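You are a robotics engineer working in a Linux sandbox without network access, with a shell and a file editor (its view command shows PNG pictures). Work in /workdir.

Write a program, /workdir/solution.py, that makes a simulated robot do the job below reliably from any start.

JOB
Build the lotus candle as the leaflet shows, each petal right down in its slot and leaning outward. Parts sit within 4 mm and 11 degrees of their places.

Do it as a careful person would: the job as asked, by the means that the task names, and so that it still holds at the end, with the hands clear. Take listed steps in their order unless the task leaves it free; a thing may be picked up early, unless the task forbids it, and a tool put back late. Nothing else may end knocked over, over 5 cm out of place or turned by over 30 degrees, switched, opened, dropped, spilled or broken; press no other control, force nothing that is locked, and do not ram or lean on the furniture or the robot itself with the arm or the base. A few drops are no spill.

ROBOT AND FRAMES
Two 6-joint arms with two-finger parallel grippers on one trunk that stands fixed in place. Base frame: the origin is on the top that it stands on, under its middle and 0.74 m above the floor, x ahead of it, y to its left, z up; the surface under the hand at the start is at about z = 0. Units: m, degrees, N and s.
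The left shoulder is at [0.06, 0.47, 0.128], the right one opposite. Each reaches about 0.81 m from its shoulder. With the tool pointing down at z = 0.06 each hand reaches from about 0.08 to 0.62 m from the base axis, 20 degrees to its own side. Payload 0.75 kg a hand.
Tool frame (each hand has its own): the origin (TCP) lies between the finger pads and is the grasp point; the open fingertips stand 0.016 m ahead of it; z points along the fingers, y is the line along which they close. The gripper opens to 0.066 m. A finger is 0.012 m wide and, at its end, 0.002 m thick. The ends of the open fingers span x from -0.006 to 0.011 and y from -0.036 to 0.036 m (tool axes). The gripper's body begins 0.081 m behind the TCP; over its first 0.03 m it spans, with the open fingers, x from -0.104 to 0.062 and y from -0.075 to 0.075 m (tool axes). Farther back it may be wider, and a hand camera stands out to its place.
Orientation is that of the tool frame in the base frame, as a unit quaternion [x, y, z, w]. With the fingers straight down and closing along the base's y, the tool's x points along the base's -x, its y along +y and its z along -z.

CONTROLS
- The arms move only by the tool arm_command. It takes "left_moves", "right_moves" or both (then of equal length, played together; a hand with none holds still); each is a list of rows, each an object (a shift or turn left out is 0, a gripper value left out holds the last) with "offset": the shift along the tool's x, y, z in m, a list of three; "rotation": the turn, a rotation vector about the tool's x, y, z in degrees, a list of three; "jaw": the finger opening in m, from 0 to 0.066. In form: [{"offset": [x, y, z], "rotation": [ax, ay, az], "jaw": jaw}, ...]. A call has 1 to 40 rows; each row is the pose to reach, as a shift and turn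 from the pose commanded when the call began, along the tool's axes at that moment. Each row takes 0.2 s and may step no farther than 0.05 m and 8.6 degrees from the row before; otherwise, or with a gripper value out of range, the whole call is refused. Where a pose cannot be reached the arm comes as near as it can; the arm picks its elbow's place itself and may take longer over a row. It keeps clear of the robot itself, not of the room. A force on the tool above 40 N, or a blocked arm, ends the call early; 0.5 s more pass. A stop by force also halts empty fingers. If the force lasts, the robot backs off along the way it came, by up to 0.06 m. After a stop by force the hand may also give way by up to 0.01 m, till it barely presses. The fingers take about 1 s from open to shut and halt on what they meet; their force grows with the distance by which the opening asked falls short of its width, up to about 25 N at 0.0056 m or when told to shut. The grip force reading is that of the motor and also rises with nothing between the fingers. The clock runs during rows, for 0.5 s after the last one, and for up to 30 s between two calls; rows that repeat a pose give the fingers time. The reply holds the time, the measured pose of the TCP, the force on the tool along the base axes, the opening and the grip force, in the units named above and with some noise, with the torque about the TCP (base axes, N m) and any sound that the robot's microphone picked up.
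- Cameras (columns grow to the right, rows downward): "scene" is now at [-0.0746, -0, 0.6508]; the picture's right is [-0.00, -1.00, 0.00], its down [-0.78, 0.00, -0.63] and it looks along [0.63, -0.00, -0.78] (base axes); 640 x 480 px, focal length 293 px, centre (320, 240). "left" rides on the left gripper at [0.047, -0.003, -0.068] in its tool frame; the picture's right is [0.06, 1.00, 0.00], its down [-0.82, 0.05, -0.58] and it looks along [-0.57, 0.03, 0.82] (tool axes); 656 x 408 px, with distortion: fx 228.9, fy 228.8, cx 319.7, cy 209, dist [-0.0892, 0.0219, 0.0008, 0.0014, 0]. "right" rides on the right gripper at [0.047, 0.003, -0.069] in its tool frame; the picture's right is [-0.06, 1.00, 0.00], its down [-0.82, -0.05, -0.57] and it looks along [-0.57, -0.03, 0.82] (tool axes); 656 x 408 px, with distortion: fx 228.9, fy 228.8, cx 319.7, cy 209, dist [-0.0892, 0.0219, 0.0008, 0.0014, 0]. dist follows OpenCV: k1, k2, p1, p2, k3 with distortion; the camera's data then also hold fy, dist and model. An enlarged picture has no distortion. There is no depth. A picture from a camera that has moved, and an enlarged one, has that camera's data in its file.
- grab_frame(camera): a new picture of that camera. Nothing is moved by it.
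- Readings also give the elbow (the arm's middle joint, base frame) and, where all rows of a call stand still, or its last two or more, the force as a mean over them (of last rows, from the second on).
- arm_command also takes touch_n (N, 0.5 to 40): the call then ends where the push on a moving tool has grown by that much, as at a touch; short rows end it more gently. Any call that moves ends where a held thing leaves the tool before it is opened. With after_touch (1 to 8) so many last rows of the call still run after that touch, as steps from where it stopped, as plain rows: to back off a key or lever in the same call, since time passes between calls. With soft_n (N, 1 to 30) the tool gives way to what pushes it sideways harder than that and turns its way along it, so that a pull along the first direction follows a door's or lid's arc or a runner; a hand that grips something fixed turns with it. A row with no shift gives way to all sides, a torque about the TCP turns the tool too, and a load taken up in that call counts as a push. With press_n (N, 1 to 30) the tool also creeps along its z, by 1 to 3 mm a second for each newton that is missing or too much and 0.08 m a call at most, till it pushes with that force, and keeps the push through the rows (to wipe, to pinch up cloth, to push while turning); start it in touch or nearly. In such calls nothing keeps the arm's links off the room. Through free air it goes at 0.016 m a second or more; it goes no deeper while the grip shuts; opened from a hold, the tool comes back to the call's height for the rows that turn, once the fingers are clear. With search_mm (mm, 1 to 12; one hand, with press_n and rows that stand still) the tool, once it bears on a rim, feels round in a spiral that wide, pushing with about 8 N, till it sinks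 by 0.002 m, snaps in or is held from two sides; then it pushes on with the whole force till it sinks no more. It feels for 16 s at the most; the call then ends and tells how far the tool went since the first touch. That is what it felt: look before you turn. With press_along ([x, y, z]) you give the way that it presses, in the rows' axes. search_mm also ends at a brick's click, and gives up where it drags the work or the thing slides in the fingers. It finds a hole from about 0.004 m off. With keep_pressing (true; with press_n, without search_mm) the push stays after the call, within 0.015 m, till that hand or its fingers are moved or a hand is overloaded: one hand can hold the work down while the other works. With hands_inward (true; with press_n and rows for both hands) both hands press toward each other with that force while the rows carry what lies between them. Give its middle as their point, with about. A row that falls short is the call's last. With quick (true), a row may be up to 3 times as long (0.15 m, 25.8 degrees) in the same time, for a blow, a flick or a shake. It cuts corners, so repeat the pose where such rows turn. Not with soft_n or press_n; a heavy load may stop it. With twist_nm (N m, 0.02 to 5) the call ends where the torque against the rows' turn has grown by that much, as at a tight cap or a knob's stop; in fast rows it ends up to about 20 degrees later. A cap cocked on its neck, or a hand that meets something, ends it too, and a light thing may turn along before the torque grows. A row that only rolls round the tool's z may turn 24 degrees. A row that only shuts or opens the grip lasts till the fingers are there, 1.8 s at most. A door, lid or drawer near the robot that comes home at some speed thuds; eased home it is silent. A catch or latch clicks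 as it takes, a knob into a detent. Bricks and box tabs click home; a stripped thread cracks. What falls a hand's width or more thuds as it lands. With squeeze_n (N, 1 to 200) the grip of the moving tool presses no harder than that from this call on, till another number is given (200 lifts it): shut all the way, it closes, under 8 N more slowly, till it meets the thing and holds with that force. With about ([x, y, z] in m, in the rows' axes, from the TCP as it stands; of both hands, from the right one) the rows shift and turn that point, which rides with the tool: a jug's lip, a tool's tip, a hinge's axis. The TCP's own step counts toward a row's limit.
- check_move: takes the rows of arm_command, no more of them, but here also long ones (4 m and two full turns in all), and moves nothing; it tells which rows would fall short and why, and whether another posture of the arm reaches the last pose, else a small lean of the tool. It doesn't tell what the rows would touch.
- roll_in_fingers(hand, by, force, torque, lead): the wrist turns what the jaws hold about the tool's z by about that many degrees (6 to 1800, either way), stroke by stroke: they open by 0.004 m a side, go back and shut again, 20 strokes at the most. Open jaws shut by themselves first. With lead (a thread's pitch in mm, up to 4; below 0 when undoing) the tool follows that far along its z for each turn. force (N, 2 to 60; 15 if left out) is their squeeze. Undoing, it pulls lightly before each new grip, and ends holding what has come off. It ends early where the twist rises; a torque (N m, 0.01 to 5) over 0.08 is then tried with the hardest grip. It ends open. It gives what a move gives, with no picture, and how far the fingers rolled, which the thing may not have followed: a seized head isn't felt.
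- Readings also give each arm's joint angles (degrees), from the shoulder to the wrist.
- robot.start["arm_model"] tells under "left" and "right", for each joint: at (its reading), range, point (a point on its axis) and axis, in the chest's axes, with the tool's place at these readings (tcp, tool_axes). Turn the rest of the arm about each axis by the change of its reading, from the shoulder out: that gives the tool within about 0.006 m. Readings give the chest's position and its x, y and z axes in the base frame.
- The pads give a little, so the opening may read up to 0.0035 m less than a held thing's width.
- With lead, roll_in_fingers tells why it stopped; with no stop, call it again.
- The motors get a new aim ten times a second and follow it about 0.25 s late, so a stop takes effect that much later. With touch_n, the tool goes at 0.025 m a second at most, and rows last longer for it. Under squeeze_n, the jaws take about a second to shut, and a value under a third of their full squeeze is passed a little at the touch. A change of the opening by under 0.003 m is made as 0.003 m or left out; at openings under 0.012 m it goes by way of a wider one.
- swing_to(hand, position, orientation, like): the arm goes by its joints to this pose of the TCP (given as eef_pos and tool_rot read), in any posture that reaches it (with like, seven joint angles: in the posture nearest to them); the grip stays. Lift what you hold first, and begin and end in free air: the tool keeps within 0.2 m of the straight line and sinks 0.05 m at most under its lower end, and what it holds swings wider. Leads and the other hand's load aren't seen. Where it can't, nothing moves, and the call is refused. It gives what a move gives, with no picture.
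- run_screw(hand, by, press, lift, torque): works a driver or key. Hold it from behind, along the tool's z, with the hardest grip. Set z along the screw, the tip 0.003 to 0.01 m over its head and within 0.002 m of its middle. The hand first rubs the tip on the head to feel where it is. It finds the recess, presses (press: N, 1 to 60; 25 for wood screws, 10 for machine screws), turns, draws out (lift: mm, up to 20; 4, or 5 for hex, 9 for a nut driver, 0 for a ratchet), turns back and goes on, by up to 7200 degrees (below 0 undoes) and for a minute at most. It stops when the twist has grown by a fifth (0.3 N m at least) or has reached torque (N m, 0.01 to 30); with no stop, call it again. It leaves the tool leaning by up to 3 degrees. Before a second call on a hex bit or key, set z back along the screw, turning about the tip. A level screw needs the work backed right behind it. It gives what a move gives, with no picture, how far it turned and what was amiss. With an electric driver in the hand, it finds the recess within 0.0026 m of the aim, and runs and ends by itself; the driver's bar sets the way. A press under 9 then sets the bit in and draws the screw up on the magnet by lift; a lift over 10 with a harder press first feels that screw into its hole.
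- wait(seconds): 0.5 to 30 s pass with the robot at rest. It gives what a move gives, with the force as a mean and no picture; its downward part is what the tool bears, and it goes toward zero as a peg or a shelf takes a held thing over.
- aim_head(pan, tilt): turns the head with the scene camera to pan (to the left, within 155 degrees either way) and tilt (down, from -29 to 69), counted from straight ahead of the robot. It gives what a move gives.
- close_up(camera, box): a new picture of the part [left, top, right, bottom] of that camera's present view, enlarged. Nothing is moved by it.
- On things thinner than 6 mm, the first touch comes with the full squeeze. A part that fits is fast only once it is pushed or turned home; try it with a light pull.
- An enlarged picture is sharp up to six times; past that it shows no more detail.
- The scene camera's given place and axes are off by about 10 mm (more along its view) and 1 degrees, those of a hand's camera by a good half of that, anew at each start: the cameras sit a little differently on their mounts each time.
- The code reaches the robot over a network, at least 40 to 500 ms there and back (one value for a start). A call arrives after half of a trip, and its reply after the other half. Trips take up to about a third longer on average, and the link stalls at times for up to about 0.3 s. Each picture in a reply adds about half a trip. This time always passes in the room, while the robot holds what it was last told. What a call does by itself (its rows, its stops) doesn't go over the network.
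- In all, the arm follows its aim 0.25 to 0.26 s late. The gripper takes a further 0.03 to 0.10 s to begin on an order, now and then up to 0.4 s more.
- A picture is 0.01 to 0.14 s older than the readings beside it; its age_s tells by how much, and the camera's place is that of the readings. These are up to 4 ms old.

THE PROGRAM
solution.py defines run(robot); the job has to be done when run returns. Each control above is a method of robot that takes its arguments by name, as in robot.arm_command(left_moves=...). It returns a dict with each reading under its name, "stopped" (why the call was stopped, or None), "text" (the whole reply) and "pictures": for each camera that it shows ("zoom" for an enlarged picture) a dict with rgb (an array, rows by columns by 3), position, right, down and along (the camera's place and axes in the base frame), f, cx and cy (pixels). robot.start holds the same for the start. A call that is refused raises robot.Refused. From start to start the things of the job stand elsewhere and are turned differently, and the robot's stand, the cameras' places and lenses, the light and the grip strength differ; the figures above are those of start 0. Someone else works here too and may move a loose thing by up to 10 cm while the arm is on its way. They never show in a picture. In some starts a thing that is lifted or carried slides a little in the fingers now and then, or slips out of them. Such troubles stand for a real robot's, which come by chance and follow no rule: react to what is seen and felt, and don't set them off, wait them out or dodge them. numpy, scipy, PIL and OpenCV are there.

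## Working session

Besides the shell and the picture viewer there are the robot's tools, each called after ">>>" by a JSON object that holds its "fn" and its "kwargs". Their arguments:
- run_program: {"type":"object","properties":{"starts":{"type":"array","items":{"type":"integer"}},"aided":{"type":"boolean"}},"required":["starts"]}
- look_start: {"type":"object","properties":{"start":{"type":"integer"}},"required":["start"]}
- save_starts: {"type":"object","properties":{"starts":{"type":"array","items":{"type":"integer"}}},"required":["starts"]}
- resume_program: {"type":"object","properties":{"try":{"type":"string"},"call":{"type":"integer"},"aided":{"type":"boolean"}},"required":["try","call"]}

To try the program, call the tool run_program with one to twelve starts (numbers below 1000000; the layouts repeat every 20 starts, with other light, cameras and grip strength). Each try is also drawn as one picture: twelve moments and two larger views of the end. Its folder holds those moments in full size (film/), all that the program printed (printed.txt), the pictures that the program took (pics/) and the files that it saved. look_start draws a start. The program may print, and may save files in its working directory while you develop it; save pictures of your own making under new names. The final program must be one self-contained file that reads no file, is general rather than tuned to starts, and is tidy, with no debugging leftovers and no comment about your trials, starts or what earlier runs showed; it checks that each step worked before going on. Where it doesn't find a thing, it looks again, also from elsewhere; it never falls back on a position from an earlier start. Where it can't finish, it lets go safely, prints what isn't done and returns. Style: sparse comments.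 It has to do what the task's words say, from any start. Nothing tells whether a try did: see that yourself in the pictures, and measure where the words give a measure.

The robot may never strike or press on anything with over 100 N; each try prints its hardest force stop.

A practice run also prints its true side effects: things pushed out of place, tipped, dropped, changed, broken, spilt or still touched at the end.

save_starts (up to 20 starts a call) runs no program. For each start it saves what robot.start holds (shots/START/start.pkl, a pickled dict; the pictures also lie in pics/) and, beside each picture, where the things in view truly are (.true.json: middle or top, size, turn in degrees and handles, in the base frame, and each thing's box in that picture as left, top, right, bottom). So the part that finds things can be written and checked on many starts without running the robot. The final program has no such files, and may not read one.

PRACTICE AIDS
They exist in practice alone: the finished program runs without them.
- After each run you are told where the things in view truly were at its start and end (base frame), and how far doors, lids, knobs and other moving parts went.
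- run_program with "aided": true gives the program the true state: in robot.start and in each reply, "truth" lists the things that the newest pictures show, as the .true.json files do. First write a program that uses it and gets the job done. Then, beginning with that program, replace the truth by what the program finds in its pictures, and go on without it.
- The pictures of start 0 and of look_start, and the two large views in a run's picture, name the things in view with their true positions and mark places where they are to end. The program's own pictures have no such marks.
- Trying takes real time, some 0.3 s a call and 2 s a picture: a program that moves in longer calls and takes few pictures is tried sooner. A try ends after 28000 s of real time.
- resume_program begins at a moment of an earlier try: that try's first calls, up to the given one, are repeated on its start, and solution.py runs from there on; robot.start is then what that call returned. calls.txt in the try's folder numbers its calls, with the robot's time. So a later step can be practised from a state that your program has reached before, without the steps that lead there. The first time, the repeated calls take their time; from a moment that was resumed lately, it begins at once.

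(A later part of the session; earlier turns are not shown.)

```bash
cd /workdir && cat src/shape.py src/room.py src/find.py
```

```text
# ---------------------------------------------------------------- shapes

# Sections from the foot of the tab to the tip, in mm. Rows: outward, up, half width, half thickness, belly.
SECTIONS = {
    "blue": [[0, 0, 0, 1.2, 2.9, 6.0, 9.3, 12.7, 16.2, 19.9, 23.6, 27.3, 30.9, 34.5, 37.7, 40.4],
             [0, 0.8, 13.5, 18.4, 21.5, 24.9, 28.0, 31.0, 33.9, 36.6, 39.3, 41.9, 44.7, 47.5, 50.9, 54.7],
             [7.3, 8, 8, 11.3, 13.9, 16.7, 18.8, 20.3, 20.5, 20.4, 18.9, 17.1, 14.4, 10.4, 5.6, 0.7],
             [1.8, 2.5, 2.5, 1.85, 1.55, 1.5, 1.45, 1.45, 1.4, 1.35, 1.3, 1.3, 1.25, 1.2, 1.2, 1.15],
             [0, 0, 0, 0.3, 1.3, 2.0, 2.6, 3.1, 3.3, 3.3, 2.9, 2.4, 1.7, 0.9, 0.3, 0]],
    "pink": [[0, 0, 0, 0.2, 0.8, 2.5, 4.3, 6.4, 8.6, 11.1, 13.6, 16.1, 18.6, 21.1, 23.1, 24.8],
             [0, 0.8, 13.6, 16.8, 19.8, 23.9, 27.9, 31.8, 35.6, 39.2, 42.9, 46.5, 50.2, 53.7, 57.7, 61.8],
             [7.3, 8, 8, 9.6, 11.5, 14.2, 16.6, 18.0, 18.5, 18.5, 17.3, 15.6, 13.2, 9.6, 5.1, 0.7],
             [1.8, 2.5, 2.5, 1.9, 1.65, 1.6, 1.55, 1.55, 1.5, 1.5, 1.45, 1.45, 1.4, 1.35, 1.35, 1.3],
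             [0, 0, 0, 0.2, 1.0, 1.6, 2.2, 2.7, 2.8, 2.8, 2.5, 2.0, 1.4, 0.8, 0.2, 0]],
    "white": [[0, 0, 0, 0, 0.1, 0.7, 1.3, 2.1, 3.0, 4.0, 5.1, 6.2, 7.4, 8.6, 9.4, 10.2],
              [0, 0.8, 13.6, 16.8, 19.7, 23.5, 27.4, 31.1, 34.9, 38.7, 42.4, 46.1, 49.7, 53.4, 57.2, 61.0],
              [7.3, 8, 8, 8.6, 9.9, 12.2, 14.0, 15.3, 15.55, 15.5, 14.5, 13.1, 11.1, 7.9, 4.3, 0.7],
              [1.8, 2.5, 2.5, 2.0, 1.8, 1.75, 1.7, 1.65, 1.6, 1.55, 1.5, 1.45, 1.4, 1.35, 1.3, 1.2],
              [0, 0, 0, 0.2, 0.8, 1.3, 1.8, 2.2, 2.25, 2.25, 2.0, 1.6, 1.2, 0.6, 0.2, 0]],
}


class Shape:
    """A body swept through convex sections, matched to pictures by its silhouette."""

    def __init__(self, kind, corners, spacing, joints=None):
        self.kind = kind
        C = self.corners = corners
        self.pieces = [slice(a, b + 1) for a, b in zip(joints, joints[1:])] if joints else [slice(None)]
        after = np.roll(C, -1, 1)
        faces = unit(np.cross(after[1:] - C[:-1], C[1:] - after[:-1]))
        lids = unit(np.cross(C[[0, -1]], after[[0, -1]]).sum(1, keepdims=True)) * np.ones((C.shape[1], 1))
        caps = np.vstack([-lids[:1], faces, lids[1:]])
        starts = np.vstack([C[:-1], C]).reshape(-1, 3)
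        ends = np.vstack([C[1:], after]).reshape(-1, 3)
        normals = np.stack([np.vstack([np.roll(faces, 1, 1), caps[:-1]]), np.vstack([faces, caps[1:]])], 2)
        counts = np.maximum(np.round(np.linalg.norm(ends - starts, axis=1) / spacing), 1).astype(int)
        owner = np.repeat(np.arange(len(counts)), counts)
        share = np.concatenate([(np.arange(n) + 0.5) / n for n in counts])
        self.points = starts[owner] + (ends - starts)[owner] * share[:, None]
        self.tangents = unit(ends - starts)[owner]
        self.normals = normals.reshape(-1, 2, 3)[owner]
        self.lowest = -1.0

    @contextmanager
    def above(self, height):
        """Leaves out what lies below that height, as hidden in a slot."""
        self.lowest = height
        try:
            yield
        finally:
            self.lowest = -1.0

    def draw(self, pixels, shape):
        image = np.zeros(shape, np.uint8)
        at = np.round(pixels.clip(-4000, 4000) * 16).astype(np.int32)
        for piece in self.pieces:
            cv2.fillConvexPoly(image, cv2.convexHull(at[piece].reshape(-1, 2)), 1, shift=4)
        return image

    def mask(self, view, pose):
        return self.draw(view.project(self.corners, pose), view.covered.shape)

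    def rim(self, view, pose):
        """Indices, pixels and normals of the points on the silhouette."""
        sight = self.points - apply(inv(pose), view.pose[:3, 3])
        facing = np.einsum("ijk,ik->ij", self.normals, sight)
        index = np.flatnonzero((facing[:, 0] * facing[:, 1] < 0) & (self.points[:, 2] > self.lowest))
        at, normals = view.across(pose, self.points[index], self.tangents[index], self.normals[index].sum(1))
        corners = view.project(self.corners, pose)
        zoom = 200 / max(np.ptp(corners, axis=(0, 1)).max(), 1)
        origin = corners.min((0, 1)) - 5 / zoom
        probe = np.round((at - origin) * zoom + 2 * normals).astype(int).clip(0, 211)
        keep = self.draw((corners - origin) * zoom, (212, 212))[probe[:, 1], probe[:, 0]] == 0
        keep &= view.shows(at + 3 * normals) & view.shows(at - 3 * normals)
        return index[keep], at[keep], normals[keep]

    def outline(self, view, pose):
        return *self.rim(view, pose)[1:], view.share(self.kind)

    def match(self, view, pose, reach, fine):
        index, at, normals = self.rim(view, pose)
        steps = search_steps(reach)
        half = max(1.0, steps[1] - steps[0])
        share = view.share(self.kind)
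        drop = view.profile(share, at, normals, steps - half - 1) - view.profile(share, at, normals, steps + half + 1)
        inner, outer = (view.profile(view.rgb, at, normals, steps + side * 0.7 * half) for side in (-1, 1))
        contrast = np.linalg.norm(outer - inner, axis=-1)
        if fine:
            offsets, high = best_step(contrast * (drop > 0.3), steps)
            weights = np.clip(high / 12 - 0.3, 0, 1)
        else:
            offsets, high = best_step(np.maximum(drop, 0) * contrast / (contrast + 10), steps)
            weights = np.clip(high * 2 - 0.2, 0, 1)
        return Edges(view, self.points[index], at, normals, offsets, weights)


class Body(Shape):
    """A shape that is picked up. A grip site is a point, the half width there and its depth in the fingers."""

    def __init__(self, kind, corners, spacing, joints, sites):
        super().__init__(kind, corners, spacing, joints)
        self.sites = sites
        self.middle = sites[0][0]
        self.cloud, self.skin = surface(corners, 4 * MM), surface(corners, 1.2 * MM)

    def resting(self, turned, level=0.0):
        """The pose, turned like that, with the middle over the origin and the lowest point on the level."""
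        pose = turned @ shift(*-self.middle)
        return moved(pose, [0, 0, level - apply(pose, self.corners)[..., 2].min()])


class Petal(Body):
    """Its frame stands at the foot of the tab: z up the tab, x the way that the blade leans."""

    turns = [np.eye(4)]
    depth = 12.7 * MM
    lean = 3.5 * DEG

    def __init__(self, kind):
        x, z, wide, thick, belly = np.array(SECTIONS[kind], float) * MM
        spine = np.c_[x, 0 * x, z]
        along = unit(np.diff(spine, axis=0))
        along = unit(np.vstack([along[:1], along]) + np.vstack([along, along[-1:]]))
        back = along[:, ::-1] * [1, 0, -1]
        depths = np.outer(thick, [-1, 1, 1, 1, 1, -1]) + np.outer(belly, [0, 0, 1, 1, 0, 0])
        sides = np.outer(wide, [-1, -1, -0.4, 0.4, 1, 1])
        corners = spine[:, None] + back[:, None] * depths[..., None] + sides[..., None] * [0, 1, 0]
        sites = [((spine[8] + spine[9]) / 2, wide[8], 6 * MM), (np.array([0, 0, 5 * MM]), wide[1], 9 * MM)]
        super().__init__(kind, corners, 2 * MM, [0, 2, 3, 4, 5, 12, 15], sites)
        heel, tip = corners[1, 1], corners[-1, 1]
        self.face_up = math.atan2(tip[2] - heel[2], tip[0] - heel[0])
        self.face_down = -math.pi + math.atan2(along[7, 2], along[7, 0])
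        self.flat = [self.face_up, self.face_down]
        weight = spine[7] + back[7] * MM
        self.upright = (-math.atan2(weight[0], weight[2]), math.pi - math.atan2(*(spine[-1] - weight)[[0, 2]]))
        self.rest = self.face_up


class Candle(Body):
    turns = [rz(angle * DEG) for angle in range(0, 360, 15)]
    depth = 13.2 * MM
    lean = 0.0
    height = 70.7 * MM
    flat = [0.0, 90 * DEG]
    upright = (0.0, 0.0)
    rest = 0.0

    def __init__(self):
        rings = [(13.4, 0), (15.5, 2.1), (15.5, 68.6), (13.4, 70.7)]
        corners = np.array([circle(32) * radius + [0, 0, z] for radius, z in rings]) * MM
        super().__init__("wax", corners, 3 * MM, None, [(np.array([0, 0, 58 * MM]), 15.5 * MM, 5 * MM)])


def surface(corners, spacing):
    """Points all over a swept body, about that far apart."""
    def steps(a, b):
        count = int(np.linalg.norm(b - a, axis=-1).max() / spacing) + 1
        return [a + (b - a) * i / count for i in range(count)]

    lids = [np.broadcast_to(section.mean(0), section.shape) for section in corners[[0, -1]]]
    sections = [lids[0], *corners, lids[1]]
    rings = [ring for a, b in zip(sections, sections[1:]) for ring in steps(a, b)]
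    points = np.array([p for ring in rings for a, b in zip(ring, np.roll(ring, -1, 0)) for p in steps(a, b)])
    return points[np.unique(np.round(points / (0.5 * spacing)), axis=0, return_index=True)[1]]


def stack(sections):
    """Corners from rectangles (mm), each given as z, x from, x to, y from, y to."""
    return np.array([[[a, c, z], [b, c, z], [b, d, z], [a, d, z]] for z, a, b, c, d in sections]) * MM


SHAPES = {"blue": Petal("blue"), "pink": Petal("pink"), "white": Petal("white"), "wax": Candle()}
RACK_TOP, RACK_FLOOR = 20 * MM, 8 * MM
RACK = Shape("wood", stack([(z, -105, 105, -105, 105) for z in (0, RACK_TOP / MM)]), 6 * MM)
LEAFLET = Shape("paper", stack([(0, 0, 4, -211, 211), (262, 151, 155, -211, 211)]), 10 * MM)


# ---------------------------------------------------------------- the hand and what it must clear

FINGER = stack([(16, -4, 8, 0, 2), (0, -8.5, 12.5, 0.8, 8), (-38, -26, 23, 3, 25), (-50, -31, 31, 3, 29),
                (-70, -27, 27, 3, 33)])
FINGER_POINTS = surface(FINGER, 5.5 * MM)
HAND_POINTS = np.vstack([surface(stack([(low, *plan), (high, *plan)]), 10 * MM) for low, high, *plan in [
    (-104, -68, -41, 35, -81, 81), (-100, -65, 35, 67, -16, 16), (-140, -92, -112, -41, -30, 30),
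    (-240, -104, -38, 38, -38, 38)]])
PAD_MIDDLE, FINGERTIP = 2 * MM, 16 * MM


def both_sides(points, opening):
    points = points + [0, opening / 2, 0]
    return np.stack([points, points * [1, -1, 1]])


def finger_points(opening):
    return both_sides(FINGER_POINTS, opening).reshape(-1, 3)


class Part:
    """A petal or the candle. It stands in a rack or in a slot of the base, or else it is loose."""

    def __init__(self, shape, pose, racked=False):
        self.shape, self.pose, self.racked = shape, pose, racked
        self.slot = None
        self.examined = False
        self.failures = 0

    @property
    def middle(self):
        return apply(self.pose, self.shape.middle)


class Heights:
    """The top of whatever stands at each millimetre of the table."""

    corner = np.array([-0.3, -0.85])
    size = np.array([1200, 1700])

    def __init__(self, grid=None):
        self.grid = np.zeros(self.size[::-1], np.float32) if grid is None else grid

    def cells(self, points):
        return ((points[..., :2] - self.corner) / MM + 0.5).astype(np.int32).clip(0, self.size - 1)

    def at(self, points):
        cells = self.cells(np.asarray(points))
        return self.grid[cells[..., 1], cells[..., 0]]

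    def clearance(self, points):
        return (points[..., 2] - self.at(points)).min(-1)

    def grown(self, margin):
        size = 2 * int(margin / MM) + 1
        grid = cv2.dilate(self.grid, np.ones((size, size), np.uint8))
        return Heights(grid + np.float32(margin) * (grid > 0))

    def window(self, cells, rim):
        low, high = np.maximum(cells.min(0) - rim, 0), cells.max(0) + rim + 1
        return self.grid[low[1]:high[1], low[0]:high[0]], cells - low

    def add_prism(self, outline, top):
        window, cells = self.window(self.cells(outline), 0)
        np.maximum(window, cv2.fillConvexPoly(np.zeros_like(window), cells, top), out=window)

    def add_points(self, points, grow):
        window, cells = self.window(self.cells(points), grow)
        layer = np.zeros_like(window)
        np.maximum.at(layer, (cells[:, 1], cells[:, 0]), points[:, 2] + grow * MM)
        np.maximum(window, cv2.dilate(layer, disc(grow)), out=window)


def disc(radius):
    return cv2.getStructuringElement(cv2.MORPH_ELLIPSE, (2 * radius + 1, 2 * radius + 1))


class Room:
    def __init__(self, shoulders):
        self.shoulders = shoulders
        self.base = self.leaflet = None
        self.racks, self.parts = [], []
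        self.clutter = 62 * MM

    @property
    def seated(self):
        return {part.slot: part for part in self.parts if part.slot}

    def seat(self, slot, base=None):
        """Where the foot of a part belongs."""
        return (self.base if base is None else base) @ slot_pose(*slot) @ shift(z=-SHAPES[slot[0]].depth)

    @staticmethod
    def sits(pose, seat, height):
        """Whether a part stands upright in that seat, at most that far above it."""
        miss = inv(seat) @ pose
        return norm(miss[:2, 3]) < 3 * MM and abs(miss[2, 3]) < height and tilt(miss) < 9 * DEG

    def slot_of(self, part):
        kind = part.shape.kind
        for slot in [(kind, i) for i in range(RINGS[kind][0] if kind in RINGS else 1)]:
            facing = kind == "wax" or gap(self.seat(slot), part.pose)[1] < 10 * DEG
            if slot not in self.seated and facing and self.sits(part.pose, self.seat(slot), 2 * MM):
                return slot
        return None

    @staticmethod
    def settled(part, pose):
        """The pose, brought down or up onto the table or a rack where it nearly lies on one."""
        if part.racked:
            return pose
        lowest = apply(pose, part.shape.corners)[..., 2].min()
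        level = min((0.0, RACK_TOP), key=lambda z: abs(z - lowest))
        return moved(pose, [0, 0, level - lowest]) if abs(level - lowest) < 3.5 * MM else pose

    def move_base(self, base):
        for part in self.seated.values():
            part.pose = base @ inv(self.base) @ part.pose
        self.base = base

    def floor(self, grow=2 * MM):
        """Heights of all that is not picked up, widened by grow."""
        heights = Heights()
        for radius, top in TIERS:
            heights.add_prism(apply(self.base, circle(48) * (radius + grow)), top)
        for rack in self.racks:
            heights.add_prism(apply(rack, RACK.corners[0] + np.sign(RACK.corners[0]) * grow), RACK_TOP)
        if self.leaflet is not None:
            _, (back, half, top) = LEAFLET.corners[:, 2]
            for share in np.linspace(0.01, 1, 60):
                plan = np.array([[share * back - 10 * MM - 2 * grow, half + 2 * grow, 0], [back + 0.02, half + 2 * grow, 0]])
                heights.add_prism(apply(self.leaflet, np.vstack([plan, plan[::-1] * [1, -1, 1]])), share * top + grow)
        for radius, top in [(55 * MM, 0.12), (34 * MM, 1.0)]:
            heights.add_prism(circle(24) * (radius + grow), top)
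        for shoulder in self.shoulders:
            heights.add_prism(apply(rz(22.5 * DEG), circle(8) * (112 * MM + grow)) + shoulder, 14 * MM)
            heights.add_prism(stack([(0, -260, 0, -70, 70)])[0] + shoulder, 0.08)
            for radius, top in [(70 * MM, 0.09), (48 * MM, 0.2)]:
                heights.add_prism(circle(24) * (radius + grow) + shoulder, top)
        return heights

    def heights(self, without=None, grow=2 * MM):
        """Heights of everything; until the table has been surveyed, clutter is taken to stand all over it."""
        heights = Heights(np.maximum(self.floor(grow).grid, self.clutter, dtype=np.float32))
        for part in self.parts:
            if part is not without:
                doubt = 0 if part.slot or part.examined else 2
                heights.add_points(apply(part.pose, part.shape.skin), max(round(grow / MM), 1) + doubt)
                if part.shape.kind == "wax":
                    heights.add_points(apply(part.pose, [[0, 0, part.shape.height + 10 * MM]]), 5)
        return heights


# ---------------------------------------------------------------- finding things in pictures

def patches(mask):
    """The mask's connected patches, largest first."""
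    count, labels, stats, _ = cv2.connectedComponentsWithStats(mask.astype(np.uint8))
    for label in 1 + np.argsort(-stats[1:, cv2.CC_STAT_AREA])[:60]:
        x, y, w, h, _ = stats[label]
        yield np.argwhere(labels[y:y + h, x:x + w] == label)[:, ::-1] + [x, y]


def on_table(points):
    return (points[..., 0] > -0.14) & (points[..., 0] < 0.76) & (np.abs(points[..., 1]) < 0.6)


def area_of(view, pixels, z):
    point = view.on_level(pixels.mean(0), z)
    return point, len(pixels) / view.scale(point) ** 2


def spot_base(view):
    """Roughly where the green of the base is, or None."""
    green = cv2.morphologyEx((view.share("green") > 0.6).astype(np.uint8), cv2.MORPH_OPEN, disc(1))
    paler = view.rgb[..., 1] > 60
    for pixels in patches(cv2.morphologyEx(green * paler, cv2.MORPH_CLOSE, disc(int(view.f / 50)))):
        point, area = area_of(view, pixels, 0.035)
        if on_table(point) and 0.003 < area < 0.04:
            return point * [1, 1, 0]
    return None


def fit_base(model, view, guess, turns, reach):
    """The best fit of the base, turned from the guess by one of the angles and shifted by up to reach (mm)."""
    tries = sorted((slide(model, view, guess @ rz(angle * DEG), reach) for angle in turns), key=lambda t: -t[1])
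    reaches = [r for r in (8, 6, 6, 5, 4, 3, 2, 1.5, 1, 0.6, 0.4) if r <= reach / 2]
    return max((align(model, [view], pose, Prior(pose, 20, 6), reaches) for pose, _ in tries[:3]), key=lambda f: f.score)


def level_prior(pose, mm, degrees, frame=None):
    return Prior(pose, [mm, mm, 0.3], [0.2, 0.2, degrees], frame)


def find_racks(view):
    racks = []
    wood = cv2.morphologyEx((view.share("wood") > 0.5).astype(np.uint8), cv2.MORPH_OPEN, disc(2))
    for pixels in patches(wood):
        point, area = area_of(view, pixels, RACK_TOP)
        if on_table(point) and 0.008 < area < 0.07:
            plan = view.on_level(pixels, RACK_TOP)[:, :2] / MM
            centre, _, angle = cv2.minAreaRect(plan.astype(np.float32))
            pose = shift(*np.array(centre) * MM) @ rz(angle * DEG)
            fit = align(RACK, [view], pose, level_prior(pose, 30, 15), [20, 14, 10, 6, 4, 2, 1.5])
            if fit.score > 0.35:
                racks.append(fit.pose)
    return racks


def find_leaflet(view, base):
    pose, score = shift(base[0, 3] + 0.22, base[1, 3]), 0.0
    for step, count, reach in [(6, 6, 160), (2, 3, 25), (0.7, 3, 6)]:
        tries = [slide(LEAFLET, view, pose @ rz(i * step * DEG), reach) for i in range(-count, count + 1)]
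        pose, score = max(tries, key=lambda t: t[1])
    return pose if score > 0.12 else None


def outline_points(shape, view, pose):
    corners = view.project(shape.corners, pose)
    zoom = 60 / max(np.ptp(corners, axis=(0, 1)).max(), 1)
    origin = corners.min((0, 1))
    inner = cv2.erode(shape.draw((corners - origin) * zoom + 2, (65, 65)), disc(1))
    return (np.argwhere(inner)[:, ::-1] - 2) / zoom + origin


def filling(shape, view, pose):
    """The share of the silhouette that has the shape's colour."""
    inside = outline_points(shape, view, pose)
    inside = inside[view.shows(inside)]
    return float(np.mean(view.read(view.share(shape.kind), inside) > 0.4)) if len(inside) > 10 else 0.0


class Finder:
    """Explains the patches of one colour in a view by poses of the shape."""

    cell = 1.5 * MM

    def __init__(self, view, shape, room, known):
        self.view, self.shape, self.room = view, shape, room
        self.floor = room.floor(0.0)
        colour = cv2.morphologyEx((view.share(shape.kind) > 0.5).astype(np.uint8), cv2.MORPH_OPEN, disc(1))
        self.image = colour.astype(np.float32) * 2 - 1
        self.image[view.covered > 0] = 0
        if room.leaflet is not None and apply(inv(room.leaflet), view.pose[:3, 3])[0] < 0:
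            self.image[LEAFLET.mask(view, room.leaflet) > 0] = 0
        for part in known:
            self.explain(part.shape, part.pose, 2.5)

    def explain(self, shape, pose, rim):
        reach = int(rim * MM * self.view.scale(pose[:3, 3]) + 0.5)
        hidden = cv2.dilate(shape.mask(self.view, pose), disc(min(max(reach, 1), 12))) > 0
        self.image[hidden & (self.image > 0)] = 0

    def anchors(self):
        """The thickest points of the unexplained patches, thickest first."""
        depth = cv2.distanceTransform((self.image > 0).astype(np.uint8), cv2.DIST_L2, 3)
        for pixels in patches(self.image > 0):
            point, area = area_of(self.view, pixels, 0.02)
            thick = depth[pixels[:, 1], pixels[:, 0]]
            if on_table(point) and 1.5e-4 < area < 0.012 and thick.max() > 2.5 * MM * self.view.scale(point):
                yield pixels[thick.argmax()].astype(float)

    def families(self, anchor):
        """Groups of trial poses, each with whether it is racked and whether it is free to tilt."""
        shape, point = self.shape, self.view.on_level(anchor, 0.03)
        turned = [rz(angle * DEG) for angle in range(0, 360, 15)]
        for rack in self.room.racks if shape.kind in RINGS else []:
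            if np.abs(apply(inv(rack), point)[:2]).max() < 0.125:
                stands = [rz(heading(rack) + i * 90 * DEG) @ ry(shape.lean) for i in range(4)]
                yield [shape.resting(T, RACK_FLOOR) for T in stands], True, False
        around = self.floor.at(self.view.on_level(anchor, 0.015) + circle(12) * 0.02)
        levels = sorted({float(around.min()), float(min(around.max(), TIERS[-1][1]))})
        yield [shape.resting(T @ ry(pitch), z) for T in turned for pitch in shape.flat for z in levels], False, False
        tips = [rz(2 * math.pi * i / n) @ rx(angle * DEG) @ rz(-2 * math.pi * i / n)
                for angle, n in ((22, 6), (45, 8), (70, 10)) for i in range(n)]
        yield [shape.resting(T @ tip @ ry(pitch), sum(levels) / len(levels))
               for T in turned[::2] for tip in tips for pitch in shape.flat], False, True

    def best_poses(self, anchor, trials, count):
        view, shape = self.view, self.shape
        step = self.cell * view.scale(view.on_level(anchor, 0.02))
        half, play = 38, 14
        line = np.arange(-half - play, half + play + 1) * step
        grid = anchor + np.stack(np.meshgrid(line, line), -1)
        crop = view.read(self.image, grid) * view.shows(grid)
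        ranked = []
        for trial in trials:
            centre = apply(trial, shape.cloud).mean(0)
            pose = moved(trial, view.on_level(anchor, centre[2]) - centre)
            inside = shape.draw((view.project(shape.corners, pose) - anchor) / step + half, (2 * half + 1,) * 2)
            template = 1.5 * inside.astype(np.float32) - 0.5 * cv2.dilate(inside, disc(2)).astype(np.float32)
            _, score, _, place = cv2.minMaxLoc(cv2.matchTemplate(crop, template, cv2.TM_CCORR))
            goal = view.on_level(anchor + (np.array(place) - play) * step, centre[2])
            ranked.append((score, moved(trial, goal - centre)))
        chosen = []
        for _, pose in sorted(ranked, key=lambda t: -t[0]):
            if len(chosen) < count and all(gap(pose, other)[1] > 28 * DEG for other in chosen):
                chosen.append(pose)
        return chosen

    def fit(self, pose, racked, free, views):
        shape = self.shape
        frame = shift(*apply(pose, shape.middle))
        prior = Prior(pose, 12, 20, frame) if free else Prior(pose, [12, 12, 1], [1, 1, 15], frame)
        with shape.above(shape.depth + MM if racked else -1):
            fit = align(shape, views, pose, prior, [8, 6, 4, 3, 2, 1.5, 1, 0.6][0 if free else 2:])
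        fit.score *= np.mean([filling(shape, view, fit.pose) for view in views]) / (0.85 if racked else 1)
        return fit

    def part_at(self, anchor, views, enough):
        """The part that fits best there, and its score."""
        best, top = None, 0.0
        for trials, racked, free in self.families(anchor):
            for pose in self.best_poses(anchor, trials, 1 if racked else 6 if free else 3):
                fit = self.fit(pose, racked, free, views)
                points = apply(fit.pose, self.shape.cloud)
                height = 0.0 if racked else np.percentile(points[:, 2] - self.floor.at(points), 3)
                score = fit.score - 0.05 * free - 20 * max(-height - 3 * MM, 0) - 5 * max(height - 6 * MM, 0)
                if score > top:
                    best, top = Part(self.shape, fit.pose, racked), score
            if top > enough:
                break
        return best, top

    def parts(self):
        found = []
        for _ in range(24):
            anchor = next(self.anchors(), None)
            if anchor is None:
                break
            part, score = self.part_at(anchor, [self.view], 0.72)
            if score > 0.3:
                found.append((part, score))
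                self.explain(part.shape, part.pose, 3)
            reach = int(14 * MM * self.view.scale(self.view.on_level(anchor, 0.02)))
            cv2.circle(self.image, tuple(anchor.astype(int)), reach, 0.0, -1)
        return found
```

```bash
cd /workdir && cat src/arm.py src/calib.py src/plan.py
```

```text
# ---------------------------------------------------------------- moving an arm

ROW_SHIFT, ROW_TURN = 0.046, 8.2 * DEG
JAW_OPEN = 0.066


class Trouble(Exception):
    """A step did not go as planned."""


class Stopped(Trouble):
    """A call ended early, on force or because something left the fingers."""


class Arm:
    """Moves in true joint angles: the readings plus their calibrated offsets."""

    def __init__(self, link, side):
        self.link, self.side = link, side
        self.kin = Kinematics(link.reading, side)
        self.offset = np.zeros(6)
        self.mount = inv(self.kin.forward(self.read)) @ given_pose(link.robot.start["pictures"][side])
        self.given_mount = self.mount.copy()
        self.cast = np.zeros(2)
        self.command = self.read
        self.learned = np.zeros((2, 6))
        self.jaw = JAW_OPEN

    @property
    def read(self):
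        return self.kin.measured(self.link.reading, self.side)

    @property
    def q(self):
        return self.read + self.offset

    @property
    def pose(self):
        return self.kin.forward(self.q)

    @property
    def opening(self):
        return self.link.reading[self.side + "_opening"]

    def read_for(self, picture):
        """The joint readings at which this hand's camera took a picture."""
        q = self.read
        T, goal = self.kin.forward(q), given_pose(picture) @ inv(self.given_mount)
        weights = np.r_[[1 / (0.1 * MM)] * 3, [1 / (0.02 * DEG)] * 3]
        miss = np.r_[goal[:3, 3] - T[:3, 3], to_vector(goal @ inv(T))[3:]] * weights
        J = self.kin.jacobian(q) * weights[:, None]
        return q + np.linalg.solve(J.T @ J + np.eye(6) / (0.2 * DEG) ** 2, J.T @ miss)

    def solve(self, pose, margin=1.5 * DEG):
        q = self.kin.inverse(pose)
        if q is None:
            return None
        q[5] = self.offset[5] + wrap(q[5] - self.offset[5])
        return q if self.allows(q, margin) else None

    def allows(self, q, margin=1.5 * DEG):
        return q is not None and self.kin.margin(q - self.offset) > margin and q[4] > 12 * DEG and q[2] > 20 * DEG + margin

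    def lead(self, q, way):
        """How far the command must be from q for the joints to hold there, or to move that way."""
        frames = self.kin.frames(q)
        axes = self.kin.axes(frames)
        masses = [(1, 0.55, frames[2]), (2, 1.1, frames[3]), (4, 1.0, frames[5] @ shift(x=0.09))]
        load = np.zeros(6)
        for last, mass, T in masses:
            for j in range(1, last + 1):
                arm = T[:3, 3] - frames[j][:3, 3]
                load[j] += mass * (arm[0] * axes[j, 1] - arm[1] * axes[j, 0])
        sag = -load * np.array([0, 1.13, 0.7, 2.5, 2.5, 0]) * DEG
        friction = np.array([0.15, 0.55, 0.42, 0.16, 0.18, 0.2]) * DEG + np.array([0, 0.42, 0, 0, 0, 0]) * np.abs(sag)
        up, down = sag + friction + self.learned[0], sag - friction + self.learned[1]
        return (up + down) / 2 + way * (up - down) / 2

    def swing(self, q):
        """Goes to q by an absolute command, so that the commanded pose is known again."""
        command = q - self.offset + self.lead(q, np.zeros(6))
        T = self.kin.forward(command)
        self.link.call("swing_to", hand=self.side, position=T[:3, 3].tolist(),
                       orientation=Rotation.from_matrix(T[:3, :3]).as_quat().tolist(),
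                       like=np.insert(command / DEG, 2, 0.0).tolist())
        self.command = command

    def send(self, commands, jaw, **options):
        """Plays joint commands as rows, in as many calls as that takes."""
        while commands:
            origin = inv(self.kin.forward(self.command))
            steps = [to_vector(origin @ self.kin.forward(command)) for command in commands[:40]]
            rows = [{"offset": v[:3].tolist(), "rotation": (v[3:] / DEG).tolist()}
                    for v in itertools.takewhile(lambda v: norm(v[3:]) < 172 * DEG, steps)]
            if jaw is not None:
                rows[0]["jaw"] = self.jaw = float(min(jaw, JAW_OPEN))
            reply = self.link.call("arm_command", **{self.side + "_moves": rows}, **options)
            self.command, commands = commands[len(rows) - 1], commands[len(rows):]
            if reply["stopped"]:
                self.command = self.read + self.lead(self.q, np.zeros(6))
                raise Stopped(reply["stopped"])

    def follow(self, *legs, jaw=None, learn=True):
        """Runs through legs, each of joint waypoints and a share of the top speed; leaves the joints unstrained."""
        start = self.q
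        points = []
        for path, pace in legs:
            points += timed(self.kin, [points[-1] if points else start] + list(path), pace)
        commands, way = [], np.zeros(6)
        for before, q in zip([start] + points, points):
            step = q - before
            way = np.where(np.abs(step) > 0.003 * DEG, np.sign(step), way)
            if len(legs) == len(legs[0][0]) == 1:
                way = np.clip((points[-1] - start) / (0.06 * DEG), -1, 1)
            commands.append(q - self.offset + self.lead(q, way))
        goal = points[-1]
        commands += [commands[-1], goal - self.offset + self.lead(goal, np.zeros(6))]
        self.send(within_row_limits(self.kin, self.command, commands), jaw)
        if learn:
            miss = np.clip(goal - self.q, -0.6 * DEG, 0.6 * DEG)
            for j in np.flatnonzero(np.abs(way) > 0.9):
                self.learned[int(way[j] < 0), j] += 0.25 * miss[j]
            self.learned = np.clip(self.learned, -0.8 * DEG, 0.8 * DEG)

    def set_jaw(self, opening, **options):
        self.send([self.command] * 2, opening, **options)

    def glide(self, goal, pace, **options):
        self.follow((self.line(goal), pace), **options)

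    def settle(self, goal, slack=0.6 * MM, weights=(1, 1, 1)):
        """Corrects what the joints' friction has left over."""
        for _ in range(3):
            if norm((self.pose - goal)[:3, 3] * weights) > slack:
                self.glide(goal, 0.2)

    def line(self, goal, start=None):
        """Joint waypoints along the straight way to a tool pose."""
        q = self.q if start is None else start
        origin = self.kin.forward(q)
        far, turned = gap(origin, goal)
        count = int(max(far / 0.012, turned / (6 * DEG))) + 1
        path = []
        for i in range(1, count + 1):
            q = self.kin.inverse(blend(origin, goal, i / count), q)
            if not self.allows(q, 0.0):
                raise Trouble(f"the {self.side} arm cannot go straight there")
            path.append(q)
        return path


def row_share(A, B):
    far, turned = gap(A, B)
    return max(far / ROW_SHIFT, turned / ROW_TURN)


def timed(kin, path, pace):
    """One point a row along the joint path, easing in and out."""
    fine = [path[0]]
    for a, b in zip(path, path[1:]):
        count = int(np.abs(b - a).max() / (8 * DEG)) + 1
        fine += [a + (b - a) * i / count for i in range(1, count + 1)]
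    poses = [kin.forward(q) for q in fine]
    costs = [max(row_share(A, B), np.abs(b - a).max() / (12 * DEG), 1e-6)
             for A, B, a, b in zip(poses, poses[1:], fine, fine[1:])]
    clock = np.r_[0, np.cumsum(costs)] / (0.9 * pace)
    count = int(math.ceil(clock[-1] + (1.0 if clock[-1] > 1 else 0.0)))
    speeds = np.ones(count)
    if count > 2:
        speeds[0], speeds[-1] = 0.6, 0.4
    times = np.cumsum(speeds) / speeds.sum() * clock[-1]
    return list(np.array([np.interp(times, clock, column) for column in np.array(fine).T]).T)


def within_row_limits(kin, start, commands):
    out = []
    for before, command in zip([start] + commands, commands):
        count = int(row_share(kin.forward(before), kin.forward(command)) / 1.02) + 1
        count += count > 1
        out += [before + (command - before) * i / count for i in range(1, count + 1)]
    return out


class Link:
    """The robot and its newest readings."""

    def __init__(self, robot):
        self.robot = robot
        self.reading = robot.start

    def call(self, name, **arguments):
        reply = getattr(self.robot, name)(**arguments)
        if "time_s" in reply:
            self.reading = reply
        return reply


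# ---------------------------------------------------------------- calibration

class Calibration:
    """Finds joint offsets, camera mounts and the base's place from sightings of the base."""

    def __init__(self, arms, base):
        self.arms = arms
        self.expected = np.r_[np.zeros(24), base[:2, 3], heading(base)]
        self.spreads = np.r_[np.tile(np.r_[np.array([1.5, 1, 1, 3, 2, 2]) * DEG, [4 * MM] * 3, [0.5 * DEG] * 3], 2),
                             0.02, 0.02, 5 * DEG]
        self.state = self.expected.copy()
        self.sightings = []

    @property
    def base(self):
        return on_floor(*self.state[24:])

    def count(self, arm):
        return sum(sighting[0] is arm for sighting in self.sightings)

    def add(self, arm, view, fit):
        floor = np.diag(np.r_[[0.25 * MM] * 3, [0.06 * DEG] * 3] ** 2)
        spread = np.linalg.inv(fit.information + np.eye(6)) + floor
        own = np.r_[np.arange(12) + 12 * self.arms.index(arm), 24, 25, 26]
        self.sightings.append((arm, own, view.joints, inv(view.pose) @ fit.pose,
                               np.linalg.cholesky(np.linalg.inv(spread)).T))
        self.solve()

    @staticmethod
    def miss(sighting, x):
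        arm, _, read, seen, weight = sighting
        camera = arm.kin.forward(read + x[:6]) @ arm.given_mount @ to_pose(x[6:12])
        return weight @ to_vector(inv(on_floor(*x[12:])) @ camera @ seen)

    def misfits(self):
        return [norm(self.miss(sighting, self.state[sighting[1]])) for sighting in self.sightings]

    def solve(self):
        x = self.state
        for sweep in range(4):
            H, g = np.diag(self.spreads ** -2.0), (x - self.expected) / self.spreads ** 2
            for sighting in self.sightings:
                own = sighting[1]
                miss = self.miss(sighting, x[own])
                J = np.array([(self.miss(sighting, x[own] + d) - miss) / 1e-6 for d in np.eye(15) * 1e-6]).T
                w = 1 / (1 + (miss @ miss / 30 if sweep else 0))
                H[np.ix_(own, own)] += w * J.T @ J
                g[own] += w * J.T @ miss
            x = x - np.linalg.solve(H, g)
        self.state = x
        for arm, errors in zip(self.arms, x[:24].reshape(2, 12)):
            arm.offset, arm.mount = errors[:6], arm.given_mount @ to_pose(errors[6:])


# ---------------------------------------------------------------- planning

DOWN = ry(math.pi)
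STANDOFF, HOVER = 40 * MM, 30 * MM
WIDE, NARROW = 13 * MM, 6 * MM
BEST_PITCH = -10
DETOUR = 4.0
NEVER = math.inf


class Grip:
    """The tool's pose in a part's frame, with the two points that the pads touch."""

    def __init__(self, pose, contacts, cost, slack=WIDE):
        self.pose, self.contacts, self.cost = pose, contacts, cost
        self.width = norm(contacts[0] - contacts[1])
        self.opening = self.width + slack

    def at(self, pose, slack=WIDE):
        return Grip(pose, self.contacts, self.cost, slack)

    @property
    def pitch(self):
        return math.atan2(-self.pose[0, 2], -self.pose[2, 2])

    @property
    def sees_foot(self):
        """Whether the camera looks at the part's inner side, as it must for seating."""
        return self.pose[0, 0] < 0 and -56 * DEG < self.pitch < 16 * DEG and self.pose[2, 3] > 25 * MM

    def spare(self):
        """How far the contacts lie inside the pads' edges."""
        x, _, z = apply(inv(self.pose), self.contacts).T
        return float(np.minimum(FINGERTIP - z, pad_half_width(z) - np.abs(x - PAD_MIDDLE)).min())


def pad_half_width(z):
    return 6 * MM + 0.27 * (FINGERTIP - z)


def skews_of(shape):
    """Turns of the closing line: about the tab, across it, in the blade's plane and out of it."""
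    skews = [np.zeros(3)]
    if shape.kind in RINGS:
        lying = ry(shape.rest)
        for axis, angles in [([0, 0, 1], (10, 20)), ([1, 0, 0], (11, 22)), (lying[2, :3], (8, 16, 23)), (lying[0, :3], (16,))]:
            skews += [np.array(axis) * side * angle * DEG for angle in angles for side in (1, -1)]
    return skews


def grips_of(shape):
    grips = []
    for rank, (site, half, depth) in enumerate(shape.sites):
        contacts = site + np.outer([1, -1], [0, half, 0])
        for pitch, skew, flip in itertools.product(range(-180, 180, 10), skews_of(shape), (0, math.pi)):
            pose = to_pose(np.r_[site, skew]) @ ry(pitch * DEG) @ DOWN @ rz(flip) @ shift(-PAD_MIDDLE, 0, -depth)
            grip = Grip(pose, contacts, (norm(skew) / (14 * DEG)) ** 2 + rank)
            x, y, z = apply(inv(grip.pose), shape.cloud).T
            between = (z < FINGERTIP) & (np.abs(x - PAD_MIDDLE) < pad_half_width(z))
            if np.abs(y[between]).max() < half + 1.2 * MM and z.min() > -60 * MM and grip.spare() > 2 * MM:
                grips.append(grip)
    return sorted(grips, key=lambda grip: grip.cost)


GRIPS = {kind: grips_of(shape) for kind, shape in SHAPES.items()}
SEATING_GRIPS = {kind: [grip for grip in grips if grip.sees_foot] for kind, grips in GRIPS.items()}


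def arm_points(arm, q):
    """Points along the underside of the forearm."""
    frames = arm.kin.frames(q)
    line = np.linspace(frames[2][:3, 3], frames[4][:3, 3], 12)
    return (line[:, None] + circle(6) * 30 * MM - [0, 0, 30 * MM]).reshape(-1, 3)


def folds_onto_itself(arm, q):
    if q[4] < 90 * DEG:
        return False
    frames = arm.kin.frames(q)
    x, y, z = apply(inv(frames[4] @ ry(-q[4])) @ frames[-1], HAND_POINTS[HAND_POINTS[:, 2] > -0.145]).T
    return bool(np.any((x < 0) & (np.hypot(y, z) < 40 * MM)))


class Hop:
    """One arm takes a part from the pose source by that grip, for a slot or for the table."""

    def __init__(self, cost, arm, part, source, grip, slot=None):
        self.cost, self.arm, self.part, self.source, self.grip, self.slot = cost, arm, part, source, grip, slot
        self.goal = slot


class Planner:
    """Chooses grips and places in the room as it is now. A lenient one keeps smaller margins."""

    def __init__(self, room, arms, lenient=False):
        self.room, self.arms = room, arms
        self.margin = (1.2 if lenient else 4) * DEG
        self.body_gap = (0 if lenient else 4) * MM
        self.grow = (0 if lenient else 2) * MM
        self.floor = room.floor(self.grow)
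        self.known = {}

    def remember(self, key, compute):
            self.known[key] = compute()

    def maps(self, without):
        """The heights without that part: as they are, and with room to spare."""
        def compute():
            heights = self.room.heights(without, self.grow)
            return heights, heights.grown(4 * MM)

        return self.remember(("maps", without), compute)

    def strain(self, arm, tool, grip, rise, without):
        """The cost of having the hand there and of leaving along its axis or straight up."""
        q = arm.solve(tool, self.margin)
        if q is None or folds_onto_itself(arm, q):
            return NEVER
        exits = [tool @ shift(z=-STANDOFF), moved(tool, [0, 0, rise])]
        postures = [q] + [arm.kin.inverse(T, q) for T in exits]
        if not all(arm.allows(p, self.margin) for p in postures):
            return NEVER
        poses = [tool, tool @ shift(z=-STANDOFF / 2), exits[0]]
        tips = np.vstack([finger_points(grip.opening), finger_points(grip.width)])
        fingers = np.vstack([apply(T, tips) for T in poses])
        body = np.vstack([apply(T, HAND_POINTS) for T in poses] + [arm_points(arm, q)]) - [0, 0, self.body_gap + MM]
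        tight, roomy = self.maps(without)
        if tight.clearance(fingers) < 0 or tight.clearance(body) < 0:
            return NEVER
        crowded = 0.7 * (roomy.clearance(fingers) < 0) + 0.7 * (roomy.clearance(body - [0, 0, 4 * MM]) < 0)
        stretched = max(0.0, 1 - (min(p[2] for p in postures) - 25 * DEG) / (25 * DEG))
        return crowded + stretched + 0.5 * max(0.0, 1 - arm.kin.margin(q - arm.offset) / (15 * DEG))

    def over_floor(self, tool, grip):
        """How far the tool must rise for its fingertips to clear what the part lies on."""
        tips = np.vstack([both_sides(FINGER[0], opening) for opening in (grip.width, grip.opening)]).reshape(-1, 3)
        return max(0.0, 0.7 * MM - self.floor.clearance(apply(tool, tips)))

    def pick(self, arm, part, grip, without):
        def compute():
            best = None
            for slack, turned in itertools.product((WIDE, NARROW), part.shape.turns):
                source = part.pose @ turned
                tool = source @ grip.pose
                if tool[2, 2] > -0.45 or (best and slack == NARROW):
                    continue
                tool = moved(tool, [0, 0, self.over_floor(tool, grip.at(tool, slack))])
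                fitted = grip.at(inv(source) @ tool, slack)
                spare = fitted.spare()
                if spare > 1.5 * MM:
                    cost = grip.cost * (1 if part.racked else 1.5) + max(0.0, 1 - spare / (4 * MM))
                    cost += self.strain(arm, tool, fitted, 25 * MM, without) + 1.5 * (slack == NARROW)
                    if cost < (best.cost if best else NEVER):
                        best = Hop(cost, arm, part, source, fitted)
            return best

        return self.remember(("pick", arm, part, grip), compute)

    def seating(self, arm, grip, slot, without=None):
        """The cost of seating a part held like that, and the best of its seats."""
        def compute():
            shape, seat = SHAPES[slot[0]], self.room.seat(slot)
            options = [(self.strain(arm, seat @ turned @ grip.pose, grip, HOVER + shape.depth, without), turned)
                       for turned in shape.turns]
            cost, turned = min(options, key=lambda option: option[0])
            return cost + ((grip.pitch / DEG - BEST_PITCH) / 32) ** 2, turned

        return self.remember(("seat", arm, grip, slot), compute) if grip.sees_foot else (NEVER, None)

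    def direct(self, part, slot, without):
        """The best hop that takes the part straight to the slot, or None."""
        best = None
        for grip, arm in itertools.product(SEATING_GRIPS[slot[0]], self.arms):
            limit = best.cost if best else NEVER
            if grip.cost < limit and grip.cost + self.seating(arm, grip, slot)[0] < limit:
                hop = self.pick(arm, part, grip, without)
                cost = hop.cost + self.seating(arm, grip, slot)[0] if hop else NEVER
                if cost < limit:
                    best = Hop(cost, arm, part, hop.source, hop.grip, slot)
        return best

    def free_spots(self, without):
        heights = self.maps(without)[0]
        room = cv2.distanceTransform((heights.grid == 0).astype(np.uint8), cv2.DIST_L2, 3) * MM
        grid = np.array(list(itertools.product(np.arange(0.08, 0.5, 0.01), np.arange(-0.5, 0.5, 0.01), [0])))
        free = Heights(room).at(grid)
        order = np.argsort(0.25 * np.abs(grid[:, 1]) - np.minimum(free, 0.09))
        spots = []
        for point in grid[order][free[order] > 48 * MM]:
            if len(spots) < 12 and all(norm(point - other) > 55 * MM for other in spots):
                spots.append(point)
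        return spots

    def lyings(self, shape, without):
        """Free places on the table, each with such a part as it would lie there."""
        def compute():
            places = [shift(*spot) @ rz(yaw * DEG) for spot in self.free_spots(without) for yaw in range(0, 360, 30)]
            return [(place, Part(shape, place @ shape.resting(ry(shape.rest)))) for place in places]

        return self.remember(("lyings", shape, without), compute)

    def onward(self, lying, slots, without):
        hops = [self.direct(lying, slot, without) for slot in slots]
        return min([hop.cost for hop in hops if hop], default=3 * DETOUR + 5 * abs(lying.pose[1, 3]))

    def rests(self, part, slots):
        """Free places, each with the cost of going on from there to one of the slots; best first."""
        def compute():
            found = [(self.onward(lying, slots, part), place) for place, lying in self.lyings(part.shape, part)]
            return sorted(found, key=lambda option: option[0])

        return self.remember(("rests", part, tuple(slots)), compute)

    def releases(self, shape, grip):
        """Poses over the origin in which a part held like that is let go, with their costs."""
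        low, high = shape.upright
        for lean in (0, -15, 15, -30, 30, 50, 65, 80):
            pitch = shape.rest + lean * DEG
            if lean == 0 or low + 15 * DEG < pitch < high - 10 * DEG:
                pose = shape.resting(ry(pitch))
                tool = pose @ grip.pose
                tips = np.vstack([finger_points(opening) for opening in (grip.width, grip.opening)])
                drop = max(0.5 * MM, MM - apply(tool, tips)[:, 2].min(), 7 * MM - apply(tool, HAND_POINTS)[:, 2].min())
                if drop < 9 * MM and tool[2, 2] < -0.4:
                    yield abs(lean) / 25 + drop / (5 * MM), moved(pose, [0, 0, drop])

    def laying(self, arm, part, grip, slots, limit=NEVER):
        """The cost of laying the part down and going on from there, and the pose to let it go in."""
        best = limit, None
        for cost, pose in sorted(self.releases(part.shape, grip), key=lambda option: option[0])[:2]:
            for onward, place in self.rests(part, slots):
                if cost + onward >= best[0]:
                    break
                total = cost + onward + self.strain(arm, place @ pose @ grip.pose, grip, STANDOFF, part)
                if total < best[0]:
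                    best = total, place @ pose
        return best if best[1] is not None else (NEVER, None)

    def detour(self, part, slots):
        """The best hop that lays the part where it can be taken anew, or None."""
        options = []
        for grip, arm in itertools.product(GRIPS[part.shape.kind], self.arms):
            hop = self.pick(arm, part, grip, part)
            if hop:
                options += [(hop.cost + min(cost for cost, _ in ways), hop)
                            for ways in [list(self.releases(part.shape, hop.grip))] if ways]
        best = None
        for least, hop in sorted(options, key=lambda option: option[0])[:24]:
            limit = best.cost if best else NEVER
            cost = hop.cost + self.laying(hop.arm, part, hop.grip, slots, limit - hop.cost)[0]
            if cost < limit:
                best = Hop(cost, hop.arm, part, hop.source, hop.grip)
        return best

    def next_hop(self, slots, later):
        """Shares the parts out among these slots and the later ones, and returns the easiest hop for these."""
        parts = [part for part in self.room.parts if part.shape.kind == slots[0][0] and not part.slot]
        if not parts:
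            return None
        hops = [[self.direct(part, slot, part) for slot in slots + later] for part in parts]
        costs = np.array([[hop.cost if hop else NEVER for hop in row] for row in hops])
        for j in np.flatnonzero(costs.max(0) > DETOUR):
            samples = self.lyings(parts[0].shape, None)[:48]
            relayed = min([self.onward(lying, [(slots + later)[j]], None) for _, lying in samples], default=3 * DETOUR)
            costs[:, j] = np.minimum(costs[:, j], DETOUR + relayed)
        costs += [[part.failures] for part in parts]
        costs[:, len(slots):] = 0.8 * costs[:, len(slots):] + 10
        for _, i, j in sorted((costs[i, j], i, j) for i, j in zip(*linear_sum_assignment(costs)) if j < len(slots)):
            hop = hops[i][j]
            if hop is None or hop.cost > DETOUR:
                other = self.detour(parts[i], [slots[j]])
                hop = other if other and (hop is None or other.cost + DETOUR / 2 < hop.cost) else hop
            if hop:
                hop.goal = slots[j]
                return hop
        direct = [hop for row in hops for hop in row[:len(slots)] if hop]
        others = direct or filter(None, (self.detour(part, slots) for part in parts))
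        return min(others, key=lambda hop: hop.cost, default=None)
```

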